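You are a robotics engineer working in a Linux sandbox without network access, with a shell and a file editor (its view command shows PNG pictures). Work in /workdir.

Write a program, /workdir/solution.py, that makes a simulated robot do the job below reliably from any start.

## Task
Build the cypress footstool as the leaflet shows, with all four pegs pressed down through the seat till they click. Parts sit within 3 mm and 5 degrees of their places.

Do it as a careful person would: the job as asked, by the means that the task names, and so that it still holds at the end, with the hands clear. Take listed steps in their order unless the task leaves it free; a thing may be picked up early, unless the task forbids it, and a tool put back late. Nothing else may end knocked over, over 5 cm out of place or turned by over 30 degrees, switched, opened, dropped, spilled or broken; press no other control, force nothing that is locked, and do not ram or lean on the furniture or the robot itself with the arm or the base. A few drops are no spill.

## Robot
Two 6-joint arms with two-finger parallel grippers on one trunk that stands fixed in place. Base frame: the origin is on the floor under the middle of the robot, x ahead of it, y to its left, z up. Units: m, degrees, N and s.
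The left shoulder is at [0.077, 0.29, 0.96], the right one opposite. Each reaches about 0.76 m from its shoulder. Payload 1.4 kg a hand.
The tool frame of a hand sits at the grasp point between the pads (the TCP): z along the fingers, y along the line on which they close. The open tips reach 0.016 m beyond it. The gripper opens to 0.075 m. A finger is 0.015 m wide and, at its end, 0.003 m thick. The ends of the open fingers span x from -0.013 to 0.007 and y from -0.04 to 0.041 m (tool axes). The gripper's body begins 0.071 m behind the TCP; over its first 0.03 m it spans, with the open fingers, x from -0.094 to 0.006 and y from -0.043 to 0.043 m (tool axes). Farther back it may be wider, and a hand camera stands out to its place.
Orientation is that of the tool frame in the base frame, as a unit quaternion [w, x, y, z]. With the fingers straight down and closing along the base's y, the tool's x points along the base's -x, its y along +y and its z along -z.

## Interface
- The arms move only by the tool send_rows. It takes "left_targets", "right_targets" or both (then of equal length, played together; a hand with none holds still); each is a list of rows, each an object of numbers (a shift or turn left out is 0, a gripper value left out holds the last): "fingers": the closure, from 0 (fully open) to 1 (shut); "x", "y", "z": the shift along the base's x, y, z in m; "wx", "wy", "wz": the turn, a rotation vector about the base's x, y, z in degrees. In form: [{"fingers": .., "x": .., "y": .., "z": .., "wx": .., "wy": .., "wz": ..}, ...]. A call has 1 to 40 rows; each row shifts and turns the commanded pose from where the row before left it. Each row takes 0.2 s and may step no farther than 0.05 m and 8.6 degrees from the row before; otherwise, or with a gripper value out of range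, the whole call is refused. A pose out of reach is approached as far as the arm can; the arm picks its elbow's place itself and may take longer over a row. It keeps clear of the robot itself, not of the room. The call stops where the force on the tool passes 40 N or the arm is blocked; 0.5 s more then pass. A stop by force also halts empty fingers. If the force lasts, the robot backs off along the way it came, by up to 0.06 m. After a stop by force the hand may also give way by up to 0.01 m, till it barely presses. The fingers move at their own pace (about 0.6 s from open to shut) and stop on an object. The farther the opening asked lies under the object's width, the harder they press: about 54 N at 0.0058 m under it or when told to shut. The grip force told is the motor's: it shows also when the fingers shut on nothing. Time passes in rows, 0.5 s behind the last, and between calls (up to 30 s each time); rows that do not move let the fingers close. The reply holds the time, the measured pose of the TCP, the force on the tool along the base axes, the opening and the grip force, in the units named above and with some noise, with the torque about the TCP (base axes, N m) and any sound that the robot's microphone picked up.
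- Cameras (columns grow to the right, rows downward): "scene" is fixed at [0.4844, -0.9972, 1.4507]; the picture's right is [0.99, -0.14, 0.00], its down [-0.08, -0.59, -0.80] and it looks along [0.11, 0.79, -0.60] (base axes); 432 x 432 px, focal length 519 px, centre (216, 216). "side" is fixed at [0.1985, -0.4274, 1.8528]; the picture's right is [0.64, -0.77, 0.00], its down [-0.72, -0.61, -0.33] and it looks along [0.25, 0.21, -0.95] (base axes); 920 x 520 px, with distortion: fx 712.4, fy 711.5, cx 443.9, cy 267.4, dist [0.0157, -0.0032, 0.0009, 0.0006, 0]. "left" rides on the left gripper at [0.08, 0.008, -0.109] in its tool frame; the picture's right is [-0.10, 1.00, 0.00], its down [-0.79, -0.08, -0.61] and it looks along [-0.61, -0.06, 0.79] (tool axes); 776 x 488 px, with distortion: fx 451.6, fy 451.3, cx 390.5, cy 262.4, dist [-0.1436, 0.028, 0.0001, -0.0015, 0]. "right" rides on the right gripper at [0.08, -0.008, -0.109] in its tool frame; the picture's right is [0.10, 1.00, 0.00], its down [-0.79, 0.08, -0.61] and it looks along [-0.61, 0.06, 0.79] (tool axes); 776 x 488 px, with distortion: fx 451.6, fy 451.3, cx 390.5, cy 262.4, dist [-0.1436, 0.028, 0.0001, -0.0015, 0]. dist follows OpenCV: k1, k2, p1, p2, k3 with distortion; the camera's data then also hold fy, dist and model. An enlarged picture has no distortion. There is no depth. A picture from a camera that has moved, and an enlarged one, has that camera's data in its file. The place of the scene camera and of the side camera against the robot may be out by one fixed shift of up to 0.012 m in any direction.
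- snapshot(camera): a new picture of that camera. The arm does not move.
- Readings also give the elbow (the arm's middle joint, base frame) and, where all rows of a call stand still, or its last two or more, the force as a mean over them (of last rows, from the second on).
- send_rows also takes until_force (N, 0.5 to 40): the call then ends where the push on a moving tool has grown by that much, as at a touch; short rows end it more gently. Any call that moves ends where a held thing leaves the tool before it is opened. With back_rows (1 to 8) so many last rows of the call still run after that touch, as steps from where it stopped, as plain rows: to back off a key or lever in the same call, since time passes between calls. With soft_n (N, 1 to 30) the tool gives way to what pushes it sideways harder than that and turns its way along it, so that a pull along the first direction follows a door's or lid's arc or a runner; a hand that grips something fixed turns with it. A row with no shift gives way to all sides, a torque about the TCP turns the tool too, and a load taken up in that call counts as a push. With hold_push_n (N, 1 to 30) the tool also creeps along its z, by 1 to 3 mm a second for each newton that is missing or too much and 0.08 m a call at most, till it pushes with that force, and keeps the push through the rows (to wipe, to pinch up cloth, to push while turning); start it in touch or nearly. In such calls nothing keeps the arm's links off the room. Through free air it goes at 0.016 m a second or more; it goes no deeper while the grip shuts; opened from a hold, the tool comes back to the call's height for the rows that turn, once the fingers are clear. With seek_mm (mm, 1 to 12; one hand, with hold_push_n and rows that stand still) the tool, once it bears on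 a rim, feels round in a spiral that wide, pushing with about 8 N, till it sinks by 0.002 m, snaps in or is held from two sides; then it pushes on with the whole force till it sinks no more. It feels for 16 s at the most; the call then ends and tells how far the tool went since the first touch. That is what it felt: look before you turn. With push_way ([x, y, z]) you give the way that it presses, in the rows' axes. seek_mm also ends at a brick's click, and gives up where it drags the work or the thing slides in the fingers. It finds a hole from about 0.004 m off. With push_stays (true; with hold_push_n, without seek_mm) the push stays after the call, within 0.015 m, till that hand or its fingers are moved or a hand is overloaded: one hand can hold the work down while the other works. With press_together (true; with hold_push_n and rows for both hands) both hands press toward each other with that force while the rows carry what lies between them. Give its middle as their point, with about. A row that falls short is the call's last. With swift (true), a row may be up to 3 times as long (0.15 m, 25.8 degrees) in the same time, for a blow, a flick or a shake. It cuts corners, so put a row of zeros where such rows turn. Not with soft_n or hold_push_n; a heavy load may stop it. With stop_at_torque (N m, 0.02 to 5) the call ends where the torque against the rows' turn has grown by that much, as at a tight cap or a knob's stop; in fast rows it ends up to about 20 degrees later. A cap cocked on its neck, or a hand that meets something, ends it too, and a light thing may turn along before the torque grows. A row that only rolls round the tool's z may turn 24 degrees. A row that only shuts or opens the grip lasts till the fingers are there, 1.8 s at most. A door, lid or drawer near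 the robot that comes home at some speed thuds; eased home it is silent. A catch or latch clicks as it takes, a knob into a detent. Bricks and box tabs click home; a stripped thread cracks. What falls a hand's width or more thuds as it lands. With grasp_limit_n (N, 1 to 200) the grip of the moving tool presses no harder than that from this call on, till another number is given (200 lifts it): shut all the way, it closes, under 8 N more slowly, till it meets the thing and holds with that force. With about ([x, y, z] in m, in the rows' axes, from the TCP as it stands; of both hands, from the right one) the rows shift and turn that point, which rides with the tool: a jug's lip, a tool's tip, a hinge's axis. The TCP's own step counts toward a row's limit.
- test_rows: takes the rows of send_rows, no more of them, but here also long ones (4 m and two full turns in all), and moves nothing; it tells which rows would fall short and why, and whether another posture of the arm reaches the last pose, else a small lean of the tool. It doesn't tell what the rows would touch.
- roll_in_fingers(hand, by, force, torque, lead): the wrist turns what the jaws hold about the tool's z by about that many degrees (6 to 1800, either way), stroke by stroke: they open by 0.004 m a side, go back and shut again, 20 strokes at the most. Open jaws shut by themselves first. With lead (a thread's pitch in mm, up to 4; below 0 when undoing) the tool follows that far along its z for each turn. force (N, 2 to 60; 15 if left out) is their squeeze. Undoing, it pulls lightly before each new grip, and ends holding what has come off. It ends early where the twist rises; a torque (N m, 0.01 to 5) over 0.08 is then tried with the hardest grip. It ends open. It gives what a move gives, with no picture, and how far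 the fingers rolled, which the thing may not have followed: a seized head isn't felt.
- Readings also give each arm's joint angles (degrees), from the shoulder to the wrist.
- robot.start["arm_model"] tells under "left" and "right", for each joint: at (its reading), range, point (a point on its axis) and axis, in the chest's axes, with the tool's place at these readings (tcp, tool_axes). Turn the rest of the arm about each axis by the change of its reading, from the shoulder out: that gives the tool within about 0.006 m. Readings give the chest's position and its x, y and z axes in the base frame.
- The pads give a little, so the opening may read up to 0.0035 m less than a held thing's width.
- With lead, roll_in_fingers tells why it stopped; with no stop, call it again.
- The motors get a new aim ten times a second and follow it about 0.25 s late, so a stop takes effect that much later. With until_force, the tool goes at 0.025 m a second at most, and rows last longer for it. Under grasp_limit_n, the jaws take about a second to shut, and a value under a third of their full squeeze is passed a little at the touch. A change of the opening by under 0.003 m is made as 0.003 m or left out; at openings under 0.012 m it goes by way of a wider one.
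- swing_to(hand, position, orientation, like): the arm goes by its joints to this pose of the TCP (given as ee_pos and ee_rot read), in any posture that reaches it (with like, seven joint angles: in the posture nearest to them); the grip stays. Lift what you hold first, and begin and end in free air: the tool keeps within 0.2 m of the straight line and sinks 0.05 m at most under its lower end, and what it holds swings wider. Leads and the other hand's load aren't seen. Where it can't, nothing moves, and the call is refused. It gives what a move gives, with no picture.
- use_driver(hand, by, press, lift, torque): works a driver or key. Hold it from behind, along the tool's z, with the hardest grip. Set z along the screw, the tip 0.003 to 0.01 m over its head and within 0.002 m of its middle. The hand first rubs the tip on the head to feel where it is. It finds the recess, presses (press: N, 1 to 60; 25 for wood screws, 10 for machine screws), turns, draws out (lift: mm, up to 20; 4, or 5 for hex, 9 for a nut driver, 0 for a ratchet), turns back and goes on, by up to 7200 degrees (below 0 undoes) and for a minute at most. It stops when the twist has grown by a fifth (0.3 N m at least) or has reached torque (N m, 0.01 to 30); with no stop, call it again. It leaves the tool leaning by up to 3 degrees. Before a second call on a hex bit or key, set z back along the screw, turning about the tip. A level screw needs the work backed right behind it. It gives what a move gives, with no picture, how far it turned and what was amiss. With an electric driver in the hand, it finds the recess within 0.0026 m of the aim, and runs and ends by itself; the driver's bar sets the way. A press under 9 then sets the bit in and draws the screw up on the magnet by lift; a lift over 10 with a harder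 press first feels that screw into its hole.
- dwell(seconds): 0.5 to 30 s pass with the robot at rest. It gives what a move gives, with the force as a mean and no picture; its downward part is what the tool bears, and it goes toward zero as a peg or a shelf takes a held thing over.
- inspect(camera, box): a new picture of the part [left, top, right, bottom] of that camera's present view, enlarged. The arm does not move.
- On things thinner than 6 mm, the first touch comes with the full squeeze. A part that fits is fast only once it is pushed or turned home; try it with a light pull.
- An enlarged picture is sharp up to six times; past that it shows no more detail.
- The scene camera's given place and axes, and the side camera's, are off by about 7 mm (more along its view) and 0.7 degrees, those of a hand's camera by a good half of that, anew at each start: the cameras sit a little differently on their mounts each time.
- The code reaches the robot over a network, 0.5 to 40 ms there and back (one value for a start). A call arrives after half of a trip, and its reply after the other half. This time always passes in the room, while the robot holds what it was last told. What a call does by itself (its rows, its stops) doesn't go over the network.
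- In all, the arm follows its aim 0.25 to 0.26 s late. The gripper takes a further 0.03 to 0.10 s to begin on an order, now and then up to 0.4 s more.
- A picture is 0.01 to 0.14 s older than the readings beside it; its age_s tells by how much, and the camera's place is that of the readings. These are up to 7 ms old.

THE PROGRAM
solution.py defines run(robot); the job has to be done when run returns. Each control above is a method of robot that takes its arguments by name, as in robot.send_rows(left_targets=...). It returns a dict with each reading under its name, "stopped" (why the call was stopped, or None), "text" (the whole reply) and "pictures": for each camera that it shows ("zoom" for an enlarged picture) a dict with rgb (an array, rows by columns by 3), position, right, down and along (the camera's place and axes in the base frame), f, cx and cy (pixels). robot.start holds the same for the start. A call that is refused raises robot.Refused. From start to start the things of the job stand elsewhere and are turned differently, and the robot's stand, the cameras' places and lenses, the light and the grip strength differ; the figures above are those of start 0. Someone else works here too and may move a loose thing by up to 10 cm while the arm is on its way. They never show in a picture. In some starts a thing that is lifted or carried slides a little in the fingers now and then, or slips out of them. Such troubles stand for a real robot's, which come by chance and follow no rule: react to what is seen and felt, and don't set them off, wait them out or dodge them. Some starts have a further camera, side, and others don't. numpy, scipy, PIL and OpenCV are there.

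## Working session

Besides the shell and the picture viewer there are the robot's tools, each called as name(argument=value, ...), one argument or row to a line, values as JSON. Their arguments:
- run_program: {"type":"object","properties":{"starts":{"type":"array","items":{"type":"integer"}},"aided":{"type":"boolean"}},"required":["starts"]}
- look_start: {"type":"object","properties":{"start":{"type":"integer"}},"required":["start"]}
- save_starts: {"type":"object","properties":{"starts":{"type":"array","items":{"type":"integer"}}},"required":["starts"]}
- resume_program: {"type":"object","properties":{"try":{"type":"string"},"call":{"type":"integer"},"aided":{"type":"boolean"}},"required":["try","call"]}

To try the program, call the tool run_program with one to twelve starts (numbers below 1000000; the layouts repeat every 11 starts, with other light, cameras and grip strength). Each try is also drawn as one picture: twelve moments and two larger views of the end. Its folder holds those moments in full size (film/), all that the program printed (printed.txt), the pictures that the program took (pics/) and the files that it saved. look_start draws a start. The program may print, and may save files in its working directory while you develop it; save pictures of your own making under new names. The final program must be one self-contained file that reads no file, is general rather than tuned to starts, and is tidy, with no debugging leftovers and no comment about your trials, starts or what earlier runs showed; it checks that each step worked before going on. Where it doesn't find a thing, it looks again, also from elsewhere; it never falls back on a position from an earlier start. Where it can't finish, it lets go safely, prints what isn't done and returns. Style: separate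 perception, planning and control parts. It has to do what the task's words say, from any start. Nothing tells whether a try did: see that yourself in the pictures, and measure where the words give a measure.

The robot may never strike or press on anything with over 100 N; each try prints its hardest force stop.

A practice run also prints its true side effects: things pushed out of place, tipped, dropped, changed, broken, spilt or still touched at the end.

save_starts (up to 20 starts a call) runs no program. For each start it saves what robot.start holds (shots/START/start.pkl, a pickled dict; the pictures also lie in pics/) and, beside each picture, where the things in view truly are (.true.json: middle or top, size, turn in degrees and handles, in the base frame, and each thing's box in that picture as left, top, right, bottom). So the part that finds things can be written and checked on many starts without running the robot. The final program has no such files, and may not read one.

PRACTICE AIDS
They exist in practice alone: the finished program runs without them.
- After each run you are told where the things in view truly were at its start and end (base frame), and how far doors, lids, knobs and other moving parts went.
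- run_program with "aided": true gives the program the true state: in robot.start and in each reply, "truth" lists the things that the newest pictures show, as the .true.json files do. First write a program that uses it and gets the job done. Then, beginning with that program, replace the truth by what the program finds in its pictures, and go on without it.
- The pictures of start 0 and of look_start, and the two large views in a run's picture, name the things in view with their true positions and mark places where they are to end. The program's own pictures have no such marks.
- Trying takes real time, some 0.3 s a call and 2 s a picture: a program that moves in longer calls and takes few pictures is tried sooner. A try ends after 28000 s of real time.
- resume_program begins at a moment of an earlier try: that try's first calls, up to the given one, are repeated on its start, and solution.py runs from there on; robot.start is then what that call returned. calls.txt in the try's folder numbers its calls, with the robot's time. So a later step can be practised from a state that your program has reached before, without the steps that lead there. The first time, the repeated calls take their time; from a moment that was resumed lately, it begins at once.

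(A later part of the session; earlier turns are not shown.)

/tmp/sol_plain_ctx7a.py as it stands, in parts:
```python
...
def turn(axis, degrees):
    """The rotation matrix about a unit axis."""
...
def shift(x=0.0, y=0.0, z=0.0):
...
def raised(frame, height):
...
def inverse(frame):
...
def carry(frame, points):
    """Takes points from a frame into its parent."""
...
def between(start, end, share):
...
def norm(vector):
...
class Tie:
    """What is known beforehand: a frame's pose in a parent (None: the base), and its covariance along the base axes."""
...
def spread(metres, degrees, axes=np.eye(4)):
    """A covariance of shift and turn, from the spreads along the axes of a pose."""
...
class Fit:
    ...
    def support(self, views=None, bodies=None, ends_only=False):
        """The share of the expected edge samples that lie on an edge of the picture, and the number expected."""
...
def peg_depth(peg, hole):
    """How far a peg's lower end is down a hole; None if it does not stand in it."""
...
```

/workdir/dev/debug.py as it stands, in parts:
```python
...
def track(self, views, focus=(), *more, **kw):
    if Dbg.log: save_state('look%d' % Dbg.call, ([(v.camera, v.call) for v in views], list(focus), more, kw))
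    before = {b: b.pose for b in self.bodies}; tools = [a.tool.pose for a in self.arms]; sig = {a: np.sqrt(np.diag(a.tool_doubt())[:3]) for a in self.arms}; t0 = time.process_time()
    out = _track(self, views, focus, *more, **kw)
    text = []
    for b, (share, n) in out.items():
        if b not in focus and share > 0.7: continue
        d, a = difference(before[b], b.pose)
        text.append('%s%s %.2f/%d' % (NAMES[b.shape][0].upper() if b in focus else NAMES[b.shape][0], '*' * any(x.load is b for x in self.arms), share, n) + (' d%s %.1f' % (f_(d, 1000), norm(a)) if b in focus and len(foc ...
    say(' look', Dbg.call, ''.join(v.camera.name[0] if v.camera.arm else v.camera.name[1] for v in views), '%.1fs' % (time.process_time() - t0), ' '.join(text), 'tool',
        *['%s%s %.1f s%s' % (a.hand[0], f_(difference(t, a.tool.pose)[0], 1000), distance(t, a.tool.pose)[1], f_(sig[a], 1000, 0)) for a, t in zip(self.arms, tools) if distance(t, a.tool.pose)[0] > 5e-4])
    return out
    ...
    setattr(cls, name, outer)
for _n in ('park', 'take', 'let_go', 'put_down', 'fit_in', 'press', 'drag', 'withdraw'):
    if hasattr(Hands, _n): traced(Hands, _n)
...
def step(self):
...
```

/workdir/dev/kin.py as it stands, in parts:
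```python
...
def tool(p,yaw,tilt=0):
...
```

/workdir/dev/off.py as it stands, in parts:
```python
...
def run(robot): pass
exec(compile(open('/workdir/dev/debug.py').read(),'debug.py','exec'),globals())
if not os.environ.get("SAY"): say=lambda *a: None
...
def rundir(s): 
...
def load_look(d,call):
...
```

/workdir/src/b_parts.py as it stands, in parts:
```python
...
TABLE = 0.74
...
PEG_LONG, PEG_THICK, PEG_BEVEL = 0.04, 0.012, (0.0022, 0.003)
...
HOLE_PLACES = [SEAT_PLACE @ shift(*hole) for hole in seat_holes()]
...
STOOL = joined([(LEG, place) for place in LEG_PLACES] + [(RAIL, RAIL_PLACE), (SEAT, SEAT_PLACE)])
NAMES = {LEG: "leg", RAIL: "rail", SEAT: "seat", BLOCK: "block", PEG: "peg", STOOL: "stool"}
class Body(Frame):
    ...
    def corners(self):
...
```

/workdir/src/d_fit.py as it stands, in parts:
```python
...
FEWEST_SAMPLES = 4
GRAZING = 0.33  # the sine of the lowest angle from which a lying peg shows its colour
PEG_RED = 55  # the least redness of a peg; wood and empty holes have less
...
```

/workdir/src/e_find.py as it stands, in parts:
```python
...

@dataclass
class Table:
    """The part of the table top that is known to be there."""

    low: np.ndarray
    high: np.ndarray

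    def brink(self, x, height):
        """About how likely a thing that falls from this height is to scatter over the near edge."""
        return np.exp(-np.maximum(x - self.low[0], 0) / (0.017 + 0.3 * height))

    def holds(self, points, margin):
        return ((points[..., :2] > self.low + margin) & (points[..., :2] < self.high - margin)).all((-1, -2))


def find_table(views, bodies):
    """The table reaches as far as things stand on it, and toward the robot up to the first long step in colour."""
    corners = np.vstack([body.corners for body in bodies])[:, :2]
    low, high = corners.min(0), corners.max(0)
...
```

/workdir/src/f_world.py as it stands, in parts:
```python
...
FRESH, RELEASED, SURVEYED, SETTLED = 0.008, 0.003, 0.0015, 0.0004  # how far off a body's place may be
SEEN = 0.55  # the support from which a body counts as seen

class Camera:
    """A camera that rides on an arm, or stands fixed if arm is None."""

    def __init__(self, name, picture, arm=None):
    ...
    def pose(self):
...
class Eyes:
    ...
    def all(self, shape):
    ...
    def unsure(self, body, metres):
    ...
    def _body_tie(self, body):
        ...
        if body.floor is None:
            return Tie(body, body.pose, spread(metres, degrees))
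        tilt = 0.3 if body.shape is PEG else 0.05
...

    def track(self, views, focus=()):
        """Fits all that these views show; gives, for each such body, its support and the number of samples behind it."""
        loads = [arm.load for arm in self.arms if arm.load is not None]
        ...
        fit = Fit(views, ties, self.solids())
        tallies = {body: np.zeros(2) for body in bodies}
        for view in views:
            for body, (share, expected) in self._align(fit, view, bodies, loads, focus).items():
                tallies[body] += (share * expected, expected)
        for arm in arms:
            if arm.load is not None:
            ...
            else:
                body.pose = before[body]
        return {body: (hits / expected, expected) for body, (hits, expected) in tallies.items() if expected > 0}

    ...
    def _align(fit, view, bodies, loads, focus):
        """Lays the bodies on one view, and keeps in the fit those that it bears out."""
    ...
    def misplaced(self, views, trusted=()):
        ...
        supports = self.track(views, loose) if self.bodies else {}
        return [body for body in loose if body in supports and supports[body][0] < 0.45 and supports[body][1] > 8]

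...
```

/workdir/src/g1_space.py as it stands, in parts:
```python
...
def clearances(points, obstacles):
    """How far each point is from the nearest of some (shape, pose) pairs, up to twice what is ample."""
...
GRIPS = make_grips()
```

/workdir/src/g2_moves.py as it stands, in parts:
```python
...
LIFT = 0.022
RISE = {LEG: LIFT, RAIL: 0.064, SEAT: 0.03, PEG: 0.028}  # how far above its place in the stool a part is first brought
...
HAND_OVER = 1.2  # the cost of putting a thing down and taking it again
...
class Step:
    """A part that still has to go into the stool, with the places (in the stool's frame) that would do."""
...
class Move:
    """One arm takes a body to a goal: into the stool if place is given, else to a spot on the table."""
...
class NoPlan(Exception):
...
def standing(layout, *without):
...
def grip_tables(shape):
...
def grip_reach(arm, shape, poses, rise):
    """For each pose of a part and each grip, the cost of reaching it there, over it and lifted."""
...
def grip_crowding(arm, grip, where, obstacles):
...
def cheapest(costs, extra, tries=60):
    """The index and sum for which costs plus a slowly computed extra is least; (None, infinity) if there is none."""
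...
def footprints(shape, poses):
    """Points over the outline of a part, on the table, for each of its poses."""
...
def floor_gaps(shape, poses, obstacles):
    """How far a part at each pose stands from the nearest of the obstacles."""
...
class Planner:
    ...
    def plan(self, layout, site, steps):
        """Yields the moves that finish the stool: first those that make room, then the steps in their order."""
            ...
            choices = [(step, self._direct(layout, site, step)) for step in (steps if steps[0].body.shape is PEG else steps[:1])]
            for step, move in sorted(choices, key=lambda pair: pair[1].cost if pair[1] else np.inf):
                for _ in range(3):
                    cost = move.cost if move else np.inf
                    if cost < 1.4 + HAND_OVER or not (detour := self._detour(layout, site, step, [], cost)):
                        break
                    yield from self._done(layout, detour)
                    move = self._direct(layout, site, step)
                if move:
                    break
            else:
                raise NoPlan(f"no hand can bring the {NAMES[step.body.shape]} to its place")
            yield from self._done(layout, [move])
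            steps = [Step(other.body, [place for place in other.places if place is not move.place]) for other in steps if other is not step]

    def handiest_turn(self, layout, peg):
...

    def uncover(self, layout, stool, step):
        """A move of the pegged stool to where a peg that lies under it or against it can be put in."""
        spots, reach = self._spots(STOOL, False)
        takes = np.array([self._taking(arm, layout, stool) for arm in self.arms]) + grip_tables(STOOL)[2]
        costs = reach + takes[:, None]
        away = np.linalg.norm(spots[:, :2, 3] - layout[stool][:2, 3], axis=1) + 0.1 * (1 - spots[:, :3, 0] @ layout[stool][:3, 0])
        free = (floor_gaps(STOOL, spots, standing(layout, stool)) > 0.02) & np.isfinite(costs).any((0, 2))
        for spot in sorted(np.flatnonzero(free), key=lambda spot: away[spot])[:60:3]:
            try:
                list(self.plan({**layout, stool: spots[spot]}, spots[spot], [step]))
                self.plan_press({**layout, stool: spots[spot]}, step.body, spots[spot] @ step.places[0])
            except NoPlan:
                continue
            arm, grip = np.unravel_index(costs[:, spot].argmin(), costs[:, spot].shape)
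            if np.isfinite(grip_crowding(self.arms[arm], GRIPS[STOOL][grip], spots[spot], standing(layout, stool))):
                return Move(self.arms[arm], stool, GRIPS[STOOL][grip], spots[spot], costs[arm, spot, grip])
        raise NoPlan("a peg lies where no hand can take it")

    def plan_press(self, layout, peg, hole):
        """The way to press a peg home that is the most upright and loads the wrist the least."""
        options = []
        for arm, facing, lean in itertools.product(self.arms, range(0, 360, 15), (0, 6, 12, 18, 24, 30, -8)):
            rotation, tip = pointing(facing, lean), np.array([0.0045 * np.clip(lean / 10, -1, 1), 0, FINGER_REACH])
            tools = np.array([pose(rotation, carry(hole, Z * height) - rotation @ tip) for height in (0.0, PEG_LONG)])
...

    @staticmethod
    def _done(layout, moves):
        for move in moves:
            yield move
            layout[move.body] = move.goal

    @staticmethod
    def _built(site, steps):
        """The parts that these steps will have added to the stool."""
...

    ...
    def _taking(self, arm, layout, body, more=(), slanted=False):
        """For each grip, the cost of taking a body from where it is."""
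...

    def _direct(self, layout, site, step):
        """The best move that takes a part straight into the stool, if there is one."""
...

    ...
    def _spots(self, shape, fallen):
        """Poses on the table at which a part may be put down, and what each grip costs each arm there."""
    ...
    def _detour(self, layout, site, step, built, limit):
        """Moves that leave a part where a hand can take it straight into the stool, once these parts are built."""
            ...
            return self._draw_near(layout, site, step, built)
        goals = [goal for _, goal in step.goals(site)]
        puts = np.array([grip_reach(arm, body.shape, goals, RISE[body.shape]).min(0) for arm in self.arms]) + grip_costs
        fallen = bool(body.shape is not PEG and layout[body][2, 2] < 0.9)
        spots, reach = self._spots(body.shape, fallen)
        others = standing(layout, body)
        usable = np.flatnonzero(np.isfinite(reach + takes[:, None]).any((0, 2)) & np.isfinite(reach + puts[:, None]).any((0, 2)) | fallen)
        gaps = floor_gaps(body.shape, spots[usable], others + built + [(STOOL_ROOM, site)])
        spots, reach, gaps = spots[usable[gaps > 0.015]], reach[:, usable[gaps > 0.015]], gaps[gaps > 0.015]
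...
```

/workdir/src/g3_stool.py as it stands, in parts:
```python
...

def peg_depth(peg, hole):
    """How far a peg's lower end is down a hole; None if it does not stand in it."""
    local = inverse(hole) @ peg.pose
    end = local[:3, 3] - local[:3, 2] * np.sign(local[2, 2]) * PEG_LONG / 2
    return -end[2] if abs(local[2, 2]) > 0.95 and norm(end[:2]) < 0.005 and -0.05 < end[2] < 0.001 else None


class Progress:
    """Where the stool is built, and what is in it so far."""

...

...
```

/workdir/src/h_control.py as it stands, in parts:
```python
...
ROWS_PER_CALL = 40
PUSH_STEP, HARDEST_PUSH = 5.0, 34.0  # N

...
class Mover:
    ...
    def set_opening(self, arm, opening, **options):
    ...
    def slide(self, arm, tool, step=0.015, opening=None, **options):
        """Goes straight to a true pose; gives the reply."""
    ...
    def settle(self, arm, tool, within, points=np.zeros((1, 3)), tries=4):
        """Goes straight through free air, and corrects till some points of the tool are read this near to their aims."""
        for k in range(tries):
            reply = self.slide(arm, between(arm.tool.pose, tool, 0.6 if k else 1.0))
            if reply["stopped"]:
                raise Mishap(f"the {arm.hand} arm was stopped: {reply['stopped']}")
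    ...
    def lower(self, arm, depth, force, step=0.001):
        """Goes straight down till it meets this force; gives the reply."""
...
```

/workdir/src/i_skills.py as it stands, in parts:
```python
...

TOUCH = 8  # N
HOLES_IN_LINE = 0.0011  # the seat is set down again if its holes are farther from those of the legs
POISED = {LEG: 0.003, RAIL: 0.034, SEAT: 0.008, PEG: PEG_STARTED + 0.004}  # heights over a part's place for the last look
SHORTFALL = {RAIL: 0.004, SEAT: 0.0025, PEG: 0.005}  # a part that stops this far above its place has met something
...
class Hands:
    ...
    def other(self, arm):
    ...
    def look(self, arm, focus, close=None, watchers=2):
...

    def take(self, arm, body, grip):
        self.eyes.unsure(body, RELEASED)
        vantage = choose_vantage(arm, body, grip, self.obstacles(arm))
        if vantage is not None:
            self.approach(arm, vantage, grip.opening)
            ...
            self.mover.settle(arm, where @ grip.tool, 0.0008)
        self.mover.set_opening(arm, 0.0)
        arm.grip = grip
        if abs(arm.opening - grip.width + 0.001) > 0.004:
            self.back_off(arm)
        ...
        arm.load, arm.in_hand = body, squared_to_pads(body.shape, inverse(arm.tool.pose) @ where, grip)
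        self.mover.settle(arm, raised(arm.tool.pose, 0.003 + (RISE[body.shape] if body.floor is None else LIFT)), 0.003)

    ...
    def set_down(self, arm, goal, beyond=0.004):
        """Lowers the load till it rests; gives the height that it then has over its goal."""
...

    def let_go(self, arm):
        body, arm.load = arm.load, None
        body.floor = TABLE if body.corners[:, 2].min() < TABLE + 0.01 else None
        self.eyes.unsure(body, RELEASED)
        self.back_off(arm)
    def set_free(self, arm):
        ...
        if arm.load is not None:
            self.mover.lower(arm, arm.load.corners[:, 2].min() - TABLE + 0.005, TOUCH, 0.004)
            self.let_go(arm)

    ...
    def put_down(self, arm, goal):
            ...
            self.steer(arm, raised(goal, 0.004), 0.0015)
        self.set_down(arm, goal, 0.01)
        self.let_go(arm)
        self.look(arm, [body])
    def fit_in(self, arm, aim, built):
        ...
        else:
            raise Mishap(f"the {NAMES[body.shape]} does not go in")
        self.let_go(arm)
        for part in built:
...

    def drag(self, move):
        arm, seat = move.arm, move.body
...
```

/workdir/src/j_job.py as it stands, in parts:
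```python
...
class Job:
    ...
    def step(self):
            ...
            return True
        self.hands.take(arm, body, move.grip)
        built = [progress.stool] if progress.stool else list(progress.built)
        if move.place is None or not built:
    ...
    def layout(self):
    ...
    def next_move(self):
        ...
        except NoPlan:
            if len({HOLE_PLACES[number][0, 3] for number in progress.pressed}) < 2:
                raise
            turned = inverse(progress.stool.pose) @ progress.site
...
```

View /workdir/view/m1.png

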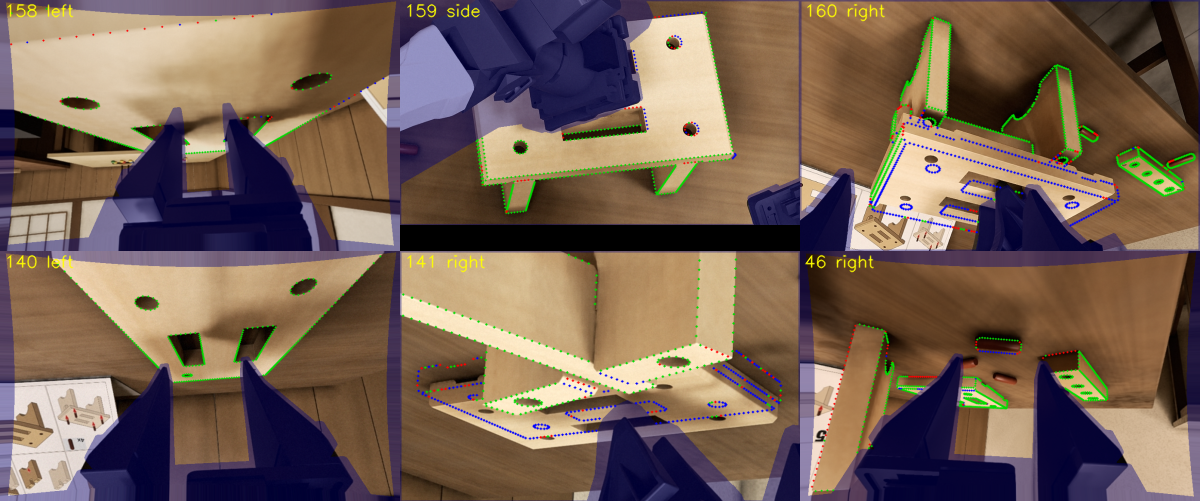

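```bash
cd /workdir && sed -n 300,420p src/d_fit.py; cat dev/regress.py; grep 'take left seat' runs/016_start40/log.txt
```

```text
        slopes = np.vstack([self._edge_slopes(s) for s in sightings])
        reach = min(80.0, 3 * math.sqrt(np.percentile((slopes @ self.covariance * slopes).sum(1), 90)))
        if reach < 4:
            self.refine([view], bodies, (5, 3))
            return
        start, outcomes = self.state(), []
        pull = math.sqrt(max(1.0, 300 / len(slopes)))
        for warp in likely_warps(view, sightings, reach + 6, tries) or [np.copy]:
            self.restore(start)
            for s in sightings:
                s.found, s.rising, s.scale, s.pull = warp(s.pixels), np.ones(len(s.points)), 15.0, pull
                self.sightings[view, s.body] = s
            self.step()
            self.step()
            self.refine([view], bodies, (10, 5, 3) if reach > 12 else (5, 3))
            outcomes.append((self.merit(), self.state()))
            if self.support([view], bodies)[0] > 0.8:
                break
        self.restore(max(outcomes, key=lambda outcome: outcome[0])[1])

    def state(self):
        return [frame.pose for frame in self.slots], [view.glare for view in self.views], dict(self.sightings), self.covariance

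    def restore(self, state):
        poses, glares, sightings, self.covariance = state
        self.sightings = dict(sightings)
        for frame, where in zip(self.slots, poses):
            frame.pose = where
        for view, glare in zip(self.views, glares):
            view.glare = glare

    def support(self, views=None, bodies=None, ends_only=False):
        """The share of the expected edge samples that lie on an edge of the picture, and the number expected."""
        counted = [(s.weights * ~(s.lengthwise & ends_only), s.met()) for s in self.chosen(views, bodies)]
        expected = sum(weights.sum() for weights, _ in counted)
        return sum(weights[met].sum() for weights, met in counted) / max(expected, 1e-9), expected

    def merit(self):
        share, expected = self.support()
        return expected * share ** 2 - 0.5 * sum(norm(self._tie_terms(bond)[0]) ** 2 for bond in self.ties)

    def doubt(self, frame):
        return self.covariance[self.slots[frame], self.slots[frame]]

    def _tie_terms(self, bond):
        wanted = bond.expected if bond.parent is None else bond.parent.pose @ bond.expected
        step, spin = difference(wanted, bond.child.pose)
        slopes = np.zeros((6, self.size))
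        slopes[:, self.slots[bond.child]] = bond.stiffness
        if bond.parent in self.slots:
            slopes[:, self.slots[bond.parent]] = -bond.stiffness @ lever(wanted[:3, 3] - bond.parent.pose[:3, 3])
        return -bond.stiffness @ np.r_[step, np.radians(spin)], slopes

    def _edge_slopes(self, s):
        view, eye = s.view, s.view.pose
        points = carry(s.body.pose, s.points)
        local = carry(inverse(eye), points)
        depth = np.maximum(local[:, 2:], 0.01)
        way = np.c_[s.normals, -(s.normals * local[:, :2] / depth).sum(1)] @ eye[:3, :3].T * view.f / depth
        slopes = np.zeros((len(points), self.size))
        for frame, sign in ((s.body, 1), (view.frame, -1)):
            if frame in self.slots:
                slopes[:, self.slots[frame]] += sign * np.c_[way, np.cross(points - frame.pose[:3, 3], way)]
        return slopes

    def _edge_terms(self, s):
        slopes, errors = self._edge_slopes(s), s.errors()
        slopes[:, 6 * len(self.ties) + self.views.index(s.view)] = -s.glaring
        trust = s.pull * np.sqrt(s.weights * np.abs(s.rising)) / (1 + (errors / (1.5 * s.scale)) ** 2) / max(s.scale, 0.7)
        return errors * trust, slopes * trust[:, None]

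    def step(self):
        terms = [self._tie_terms(bond) for bond in self.ties] + [self._edge_terms(s) for s in self.sightings.values()]
        glares = np.eye(self.size)[6 * len(self.ties):] / 0.12
        terms.append((np.array([(GLARE - view.glare) / 0.12 for view in self.views]), glares))
        errors, slopes = np.concatenate([term[0] for term in terms]), np.vstack([term[1] for term in terms])
        self.covariance = np.linalg.inv(slopes.T @ slopes)
        change = self.covariance @ (slopes.T @ errors)
        for frame, slot in self.slots.items():
            step, spin = change[slot][:3], change[slot][3:]
            frame.pose = pose(cv2.Rodrigues(spin)[0] @ frame.pose[:3, :3], frame.pose[:3, 3] + step)
        for view, more in zip(self.views, change[6 * len(self.ties):]):
            view.glare += more


def lever(arm):
    """How a frame's small shift and turn move and turn a point at this arm from its origin."""
    return np.block([[np.eye(3), -skew(arm)], [np.zeros((3, 3)), np.eye(3)]])


def likely_warps(view, sightings, reach, count):
    """The shifts, turns and scalings of the predicted outline that meet the most edges in the picture."""
    sightings = [s for s in sightings if s.body.shape.channel == "grey"] or sightings
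    pixels, normals, sides = (np.concatenate([getattr(s, name) for s in sightings]) for name in ("pixels", "normals", "bright_side"))
    chosen = np.unique(np.linspace(0, len(pixels) - 1, 160).astype(int))
    pixels, normals, sides = pixels[chosen], normals[chosen], sides[chosen]
    span, centre = int(reach / 3) + 1, pixels.mean(0)
    maps = getattr(view, sightings[0].body.shape.channel + "_edges")
    maps = np.pad(maps, ((0, 0), (span, span), (span, span)), constant_values=0.2)
    windows = np.lib.stride_tricks.sliding_window_view(maps, (2 * span + 1, 2 * span + 1), axis=(1, 2))
    nearness = np.add.outer(*[np.linspace(-1, 1, 2 * span + 1) ** 2] * 2)
    share = min(1.0, reach / 40)
    found = []
    for degrees in np.array([0, -2.5, 2.5, -5, 5]) * share:
        for scale in 1 + np.array([0, -0.04, 0.04]) * share:
            matrix = scale * turn(Z, degrees)[:2, :2]
            u, v = np.rint(((pixels - centre) @ matrix.T + centre - 1) / 3).astype(int).T
            u, v = u.clip(0, windows.shape[2] - 1), v.clip(0, windows.shape[1] - 1)
            way = np.rint((np.arctan2(normals[:, 1], normals[:, 0]) + math.radians(degrees)) * 8 / np.pi).astype(int)
            ahead, behind = windows[way % 16, v, u], windows[(way + 8) % 16, v, u]
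            score = np.maximum(ahead * (sides >= 0)[:, None, None], behind * (sides <= 0)[:, None, None]).mean(0)
            score = (score - 0.03 * nearness).astype(np.float32)
            for dv, du in np.argwhere((score == cv2.dilate(score, np.ones((5, 5)))) & (score > 0.6 * score.max())):
                found.append((score[dv, du], matrix, 3.0 * (np.array([du, dv]) - span)))
    best = []
    for _, matrix, offset in sorted(found, key=lambda entry: -entry[0]):
        if len(best) < count and all(norm(offset - other) > 7 for _, other in best):
            best.append((matrix, offset))
    return [lambda p, matrix=matrix, offset=offset: (p - centre) @ matrix.T + centre + offset for matrix, offset in best]


from off import *
import re
for d in [rundir(a) for a in sys.argv[1:]]:
    logged={}
    for m in re.finditer(r'^ look (\d+) \w+ \S+s (.*) tool',open(d+'/log.txt').read(),re.M):
        logged.setdefault(int(m.group(1)),[]).append(m.group(2))
    n=0; out=[]
    for c,texts in logged.items():
        try: job,views,focus,more,kw=load_look(d,c)
        except Exception as e: continue
        old=sorted((k,float(v)) for k,v in re.findall(r'([A-Z])\*? (\d\.\d\d)/\d+',texts[-1]))
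        if not old: continue
        s=job.eyes.track(views,focus,*more,**kw); n+=1
        new=sorted((NAMES[b.shape][0].upper(),round(float(v[0]),2)) for b,v in s.items() if b in focus)
        if len(old)!=len(new) or any(abs(a[1]-b[1])>0.12 for a,b in zip(old,new)): out.append('%d %s -> %s'%(c,' '.join('%s%.2f'%x for x in old),' '.join('%s%.2f'%x for x in new)))
    print(d[-11:],n,'; '.join(out),flush=True)
take left seat [618.3 228.6 740.0] y1.9 t0.0  
take left seat [664.2 315.9 739.9] y1.2 t0.0  
```

```bash
cd /workdir && dev/ed <<'E'
sub('d','GRAZING = 0.33','GRAZING = 0.42')
# looks
sub('f','''        """Fits all that these views show; gives, for each such body, its support and the number of samples behind it."""''',
'''        """Fits all that these views show; gives, for each such body, how well they bear it out."""''')
sub('f','''        tallies = {body: np.zeros(2) for body in bodies}
        for view in views:
            for body, (share, expected) in self._align(fit, view, bodies, loads, focus).items():
                tallies[body] += (share * expected, expected)
''','''        tallies = {}
        for view in views:
            for body, (share, expected) in self._align(fit, view, bodies, loads, focus).items():
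                if expected > 0:
                    tallies.setdefault(body, []).append((share, expected))
''')
cut('f','        return {body: (hits / expected, expected)','    @staticmethod\n    def _align','''        return {body: Support(*np.transpose(tally)) for body, tally in tallies.items()}

    def find_again(self, views, focus):
        """Tracks, and starts afresh with a wider range if some of the focus fit badly; gives the ones that still do."""
        frames = [*self.bodies, *(camera.frame for camera in self.fixed), *(arm.tool for arm in self.arms)]
        before = [(thing, dict(vars(thing))) for thing in [*frames, *self.fixed, *self.arms]]
        unseen = [body for body, support in self.track(views, focus).items() if body in focus and not support.is_firm]
        if not unseen:
            return []
        for thing, state in before:
            vars(thing).update(state)
        for body in unseen:
            self.unsure(body, FRESH)
        supports = self.track(views[:1] + views[:0:-1], focus)
        return [body for body in focus if (not supports[body].is_firm if body in supports else body in unseen)]

''')
sub('f','''supports[body][0] < 0.45 and supports[body][1] > 8]''','''supports[body].share < 0.45 and supports[body].counts.sum() > 8]''')
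sub('f','''class Camera:''','''@dataclass
class Support:
    """For each view of a body, the share of its edge samples that lie on the picture's edges, and their number."""

    shares: np.ndarray
    counts: np.ndarray

    @property
    def share(self):
        return self.shares @ self.counts / self.counts.sum()

    @property
    def is_firm(self):
        """Whether the views bear the body out together, and none of them clearly speaks against it."""
        return min(self.share, (self.shares + 0.25 + 10 / self.counts).min()) >= SEEN


class Camera:''')
sub('f','return Tie(body, body.pose, spread(metres, degrees))','return Tie(body, body.pose, spread(metres, min(degrees, 3.0)))')
cut('g3','def peg_depth','class Progress','''def peg_depth(peg, hole):
    """How far a peg's lower end is down a hole; None if it does not stand in it."""
    local = inverse(hole) @ peg.pose
    depth = PEG_LONG / 2 - local[2, 3]
    return depth if abs(local[2, 2]) > 0.93 and norm(local[:2, 3]) < 0.005 and -0.001 < depth < 0.05 else None


''')
sub('dev/debug.py','''    for b, (share, n) in out.items():
        if b not in focus and share > 0.7: continue''','''    for b, sup in out.items():
        share, n = sup.share, sup.counts.sum()
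        if b not in focus and share > 0.7: continue''')
sub('dev/debug.py',"share, n) + (' d%s","share, n) + ('!' if b in focus and share >= SEEN and not sup.is_firm else '') + (' d%s")
sub('dev/regress.py','round(float(v[0]),2)','round(float(v.share),2)')
# planning
cut('g2','            for step, move in sorted(choices','            steps = [Step(other.body','''            for step, move in sorted(choices, key=lambda pair: pair[1].cost if pair[1] else np.inf):
                moves, trial = [], dict(layout)
                for _ in range(3):
                    cost = move.cost if move else np.inf
                    if cost < 1.4 + HAND_OVER or not (detour := self._detour(trial, site, step, [], cost)):
                        break
                    moves += self._done(trial, detour)
                    move = self._direct(trial, site, step)
                if move:
                    break
            else:
                raise NoPlan(f"no hand can bring the {NAMES[step.body.shape]} to its place")
            yield from self._done(layout, moves + [move])
''')
sub('g2','''        goals = [goal for _, goal in step.goals(site)]
        puts = np.array([grip_reach(arm, body.shape, goals, RISE[body.shape]).min(0) for arm in self.arms]) + grip_costs
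''','''        others = standing(layout, body)
        puts = np.array([self._putting(arm, site, step, built or others) for arm in self.arms]) + grip_costs
''')
sub('g2','''        spots, reach = self._spots(body.shape, fallen)
        others = standing(layout, body)
''','''        spots, reach = self._spots(body.shape, fallen)
''')
sub('g2','''    def _direct(self, layout, site, step):''','''    @staticmethod
    def _putting(arm, site, step, obstacles):
        """For each grip, the cost of putting a part into the stool."""
        shape, goals = step.body.shape, [goal for _, goal in step.goals(site)]
        return [cheapest(costs, lambda goal: grip_crowding(arm, grip, goals[goal], obstacles), 12)[1]
                for grip, costs in zip(GRIPS[shape], grip_reach(arm, shape, goals, RISE[shape]).T)]

    def _direct(self, layout, site, step):''')
cut('g2','    def uncover(self','    def plan_press','''    def uncover(self, layout, stool, step):
        """A slide of the stool over the table, to where a peg that lies under it or against it can be put in."""
        where, others = layout[stool], standing(layout, stool, step.body)
        takes = np.array([self._taking(arm, layout, stool) for arm in self.arms]) + grip_tables(STOOL)[2]
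        for length, way in itertools.product((0.03, 0.06, 0.09, 0.13), (90, 270, 60, 120, 240, 300, 0, 180)):
            swept = np.array([where @ shift(*turn(Z, way)[:, 0] * length * share) for share in np.linspace(0.1, 1, 10)])
            costs = takes + [grip_reach(arm, STOOL, swept[4::5], LIFT).max(0) for arm in self.arms]
            brushed = clearances(step.body.corners, [(STOOL, passed) for passed in swept[2:]]).min() < 0.001
            if np.isinf(costs).all() or brushed or floor_gaps(STOOL, swept, others).min() < 0.005 \\
                    or not self.table.holds(footprints(STOOL, swept[-1:]), 0.02)[0]:
                continue
            goal, moved = swept[-1], {**layout, stool: swept[-1]}
            try:
                *_, last = self.plan(moved, goal, [step])
                self.plan_press(moved, step.body, goal @ last.place)
            except NoPlan:
                continue
            best, cost = cheapest(costs, lambda arm, grip: grip_crowding(self.arms[arm], GRIPS[STOOL][grip], goal, others))
            if best:
                return Move(self.arms[best[0]], stool, GRIPS[STOOL][best[1]], goal, cost)
        raise NoPlan("a peg lies where no hand can take it")

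''')
sub('j','''            if len({HOLE_PLACES[number][0, 3] for number in progress.pressed}) < 2:
''','''            if len(progress.pressed) < 2:
''')
sub('j','''        self.hands.take(arm, body, move.grip)
''','''        if body.shape is STOOL:
            self.hands.shove(move)
            return True
        self.hands.take(arm, body, move.grip)
''')
# skills
sub('i','''    def take(self, arm, body, grip):
        self.eyes.unsure''','''    def grasp(self, arm, body, grip):
        self.eyes.unsure''')
sub('i','''        self.mover.set_opening(arm, 0.0)
        arm.grip = grip
''','''        self.mover.set_opening(arm, 0.0, grasp_limit_n=FIRST_SQUEEZE)
        self.mover.set_opening(arm, 0.0, grasp_limit_n=FULL_SQUEEZE)
        arm.grip = grip
''')
sub('i','''        self.mover.settle(arm, raised(arm.tool.pose, 0.003 + (RISE''','''
    def take(self, arm, body, grip):
        self.grasp(arm, body, grip)
        self.mover.settle(arm, raised(arm.tool.pose, 0.003 + (RISE''')
sub('i','''TOUCH = 8  # N
''','''TOUCH = 8  # N
FIRST_SQUEEZE, FULL_SQUEEZE = 6, 200  # N; a hard grip would shoot away a peg that is caught by its bevel
''')
sub('i','''    def let_go(self, arm):
        body, arm.load = arm.load, None
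        body.floor = TABLE if body.corners[:, 2].min() < TABLE + 0.01 else None
''','''    def let_go(self, arm, goal):
        body, arm.load = arm.load, None
        body.floor = TABLE if carry(goal, body.shape.corners)[:, 2].min() < TABLE + 0.01 else None
''')
sub('i','''TOUCH, 0.004)
            self.let_go(arm)''','''TOUCH, 0.004)
            self.let_go(arm, arm.load.pose)''')
sub('i','''        self.set_down(arm, goal, 0.01)
        self.let_go(arm)''','''        self.set_down(arm, goal, 0.01)
        self.let_go(arm, goal)''')
sub('i','''does not go in")
        self.let_go(arm)''','''does not go in")
        self.let_go(arm, aim())''')
sub('i','''    def drag(self, move):''','''    def shove(self, move):
        """Slides the stool over the table by its seat, which would come off the pegs if it were lifted."""
        arm, stool = move.arm, move.body
        self.grasp(arm, stool, move.grip)
        self.mover.slide(arm, raised(move.goal, 0.002) @ inverse(arm.in_hand), 0.005, until_force=BLOCKED)
        self.mover.lower(arm, 0.005, TOUCH)
        self.let_go(arm, move.goal)
        self.eyes.unsure(stool, FRESH)
        self.look(arm, [stool], stool.corners)

    def drag(self, move):''')
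sub('h','''            reply = self.slide(arm, between(arm.tool.pose, tool, 0.6 if k else 1.0))
''','''            wary = {"until_force": BLOCKED} if arm.tool.pose[2, 3] - tool[2, 3] > 0.015 else {}
            reply = self.slide(arm, between(arm.tool.pose, tool, 0.6 if k else 1.0), **wary)
''')
sub('h','PUSH_STEP, HARDEST_PUSH = 5.0, 34.0  # N','PUSH_STEP, BLOCKED, HARDEST_PUSH = 5.0, 20.0, 34.0  # N')
sub('dev/debug.py',"'press', 'drag', 'withdraw')","'press', 'drag', 'shove', 'withdraw')")
E
cd dev; cat > t2.py <<'E'
from off import *
for a in sys.argv[1:]:
    r,c=a.rsplit(':',1); d=rundir(r); job,views,focus,more,kw=load_look(d,int(c))
    print(a,[NAMES[b.shape] for b in job.eyes.find_again(views,focus)])
E
SAY=1 python t2.py 016:36:160 016:40:141 016:41:210 016:41:329 016:37:46 016:42:395 | cut -c1-220; python t35.py 016:35 376 | cut -c1-250;  python t35.py 016:42 543 2>&1 | tail -3 | cut -c1-200; ls ../runs/016_start42/ck | grep move5
```

```text
 look 160 lir 1.7s S* 0.53/771 d[-0.1 0.0 0.3] 0.1 L 0.93/167 L 0.90/161 tool
 look 160 lri 1.4s S* 0.53/771 L 0.92/167 L 0.90/162 tool
016:36:160 ['seat']
 look 141 lr 0.9s S 0.56/477! d[2.1 2.3 0.0] 0.6 tool l[-1.7 -6.9 1.7] 0.8 s[4 5 6] r[-0.2 -0.4 0.2] 0.0 s[1 1 0]
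 look 141 lr 0.9s S 0.89/499 d[16.5 35.9 0.1] 0.1 tool l[12.9 26.1 1.8] 0.6 s[4 5 6] r[0.2 -1.2 0.4] 0.1 s[1 1 0]
016:40:141 []
 look 210 l 0.2s  tool
016:41:210 []
 look 329 l 0.2s  tool
016:41:329 []
 look 46 r 0.2s  tool
016:37:46 []
 look 395 lri 1.6s P 0.98/49 d[0.1 -0.1 -1.2] 2.2 S 0.93/650 tool l[-0.1 -1.1 0.0] 0.2 s[2 3 3]
016:42:395 []
376 (0.4378 0.0020 0.7400 yaw 90.6 tilt 0.0) {1, 2, 3} [('peg', '(0.5299 0.2396 0.7460 yaw -38.7 tilt 90.0)')] [('left', 1), ('right', 0)]
  left 8 puts [0.12 0.12 0.12 0.12] crowd [inf inf inf inf] takes [0.1 0.3 inf 0.4 0.  0.  inf 0.2 0.1 0.3 inf 0.4 0.  0.  inf 0.2 0.  0.  0.  0.  inf inf inf inf]
  right 12 puts [0.03 0.03 0.03 0.03] crowd [0.18 0.18 0.18 0.18] takes [inf inf inf inf inf inf inf inf inf inf inf inf inf inf inf inf inf inf inf inf inf inf inf inf]
  direct None
no hand can bring the peg to its place
    job, extra = unplain(pickle.load(open(path, 'rb')), robot, {})
                                     ~~~~^^^^^^^^^^^^
FileNotFoundError: [Errno 2] No such file or directory: '/workdir/runs/016_start42/ck/move543.pkl'
move523.pkl
move542.pkl
move56.pkl
move562.pkl
move598.pkl
```

```bash
cd /workdir && ls && ls dev src runs | head -150 && wc -l src/*
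```

```text
dev
pics
runs
shots
solution.py
src
start0
view
dev:
__pycache__
back.py
build.py
ctl0.py
debug.py
det1.py
drops.py
ed
edit.py
fing.py
kin.py
kin0.py
layouts.py
lib.py
log.sh
meas.pkl
meas.py
meas2.pkl
meas2.py
meas3.py
mosaic.py
off.py
plan1.py
red1.py
regress.py
slide.py
sup1.py
surv1.py
t1.py
t2.py
t35.py
ways.py
world0.pkl
world1.pkl
world10.pkl
world16.pkl
world2.pkl
world3.pkl
world4.pkl
world5.pkl
world6.pkl
world7.pkl
world8.pkl
world9.pkl

runs:
002_start0
003_start0
004_start0
005_start0
005_start1
005_start10
005_start16
005_start2
005_start3
005_start4
005_start5
005_start6
005_start7
005_start8
005_start9
006_start10
006_start2
006_start6
006_start7
007_start10
008_start10
008_start2
008_start6
008_start7
009_start10
009_start6
010_start0
010_start1
010_start2
010_start3
011_start6
012_start1
012_start2
012_start7
013_start6
014_start10
014_start2
014_start4
014_start8
015_start22
015_start23
015_start25
015_start26
015_start27
015_start28
015_start29
015_start31
016_start33
016_start34
016_start35
016_start36
016_start37
016_start38
016_start39
016_start40
016_start41
016_start42
016_start43

src:
a_base.py
b_parts.py
c_arm.py
d_fit.py
e_find.py
f_world.py
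g1_space.py
g2_moves.py
g3_stool.py
h_control.py
i_skills.py
j_job.py
z_main.py
   125 src/a_base.py
   233 src/b_parts.py
   251 src/c_arm.py
   420 src/d_fit.py
   133 src/e_find.py
   284 src/f_world.py
   301 src/g1_space.py
   445 src/g2_moves.py
    79 src/g3_stool.py
   126 src/h_control.py
   244 src/i_skills.py
   210 src/j_job.py
     8 src/z_main.py
  2859 total
```

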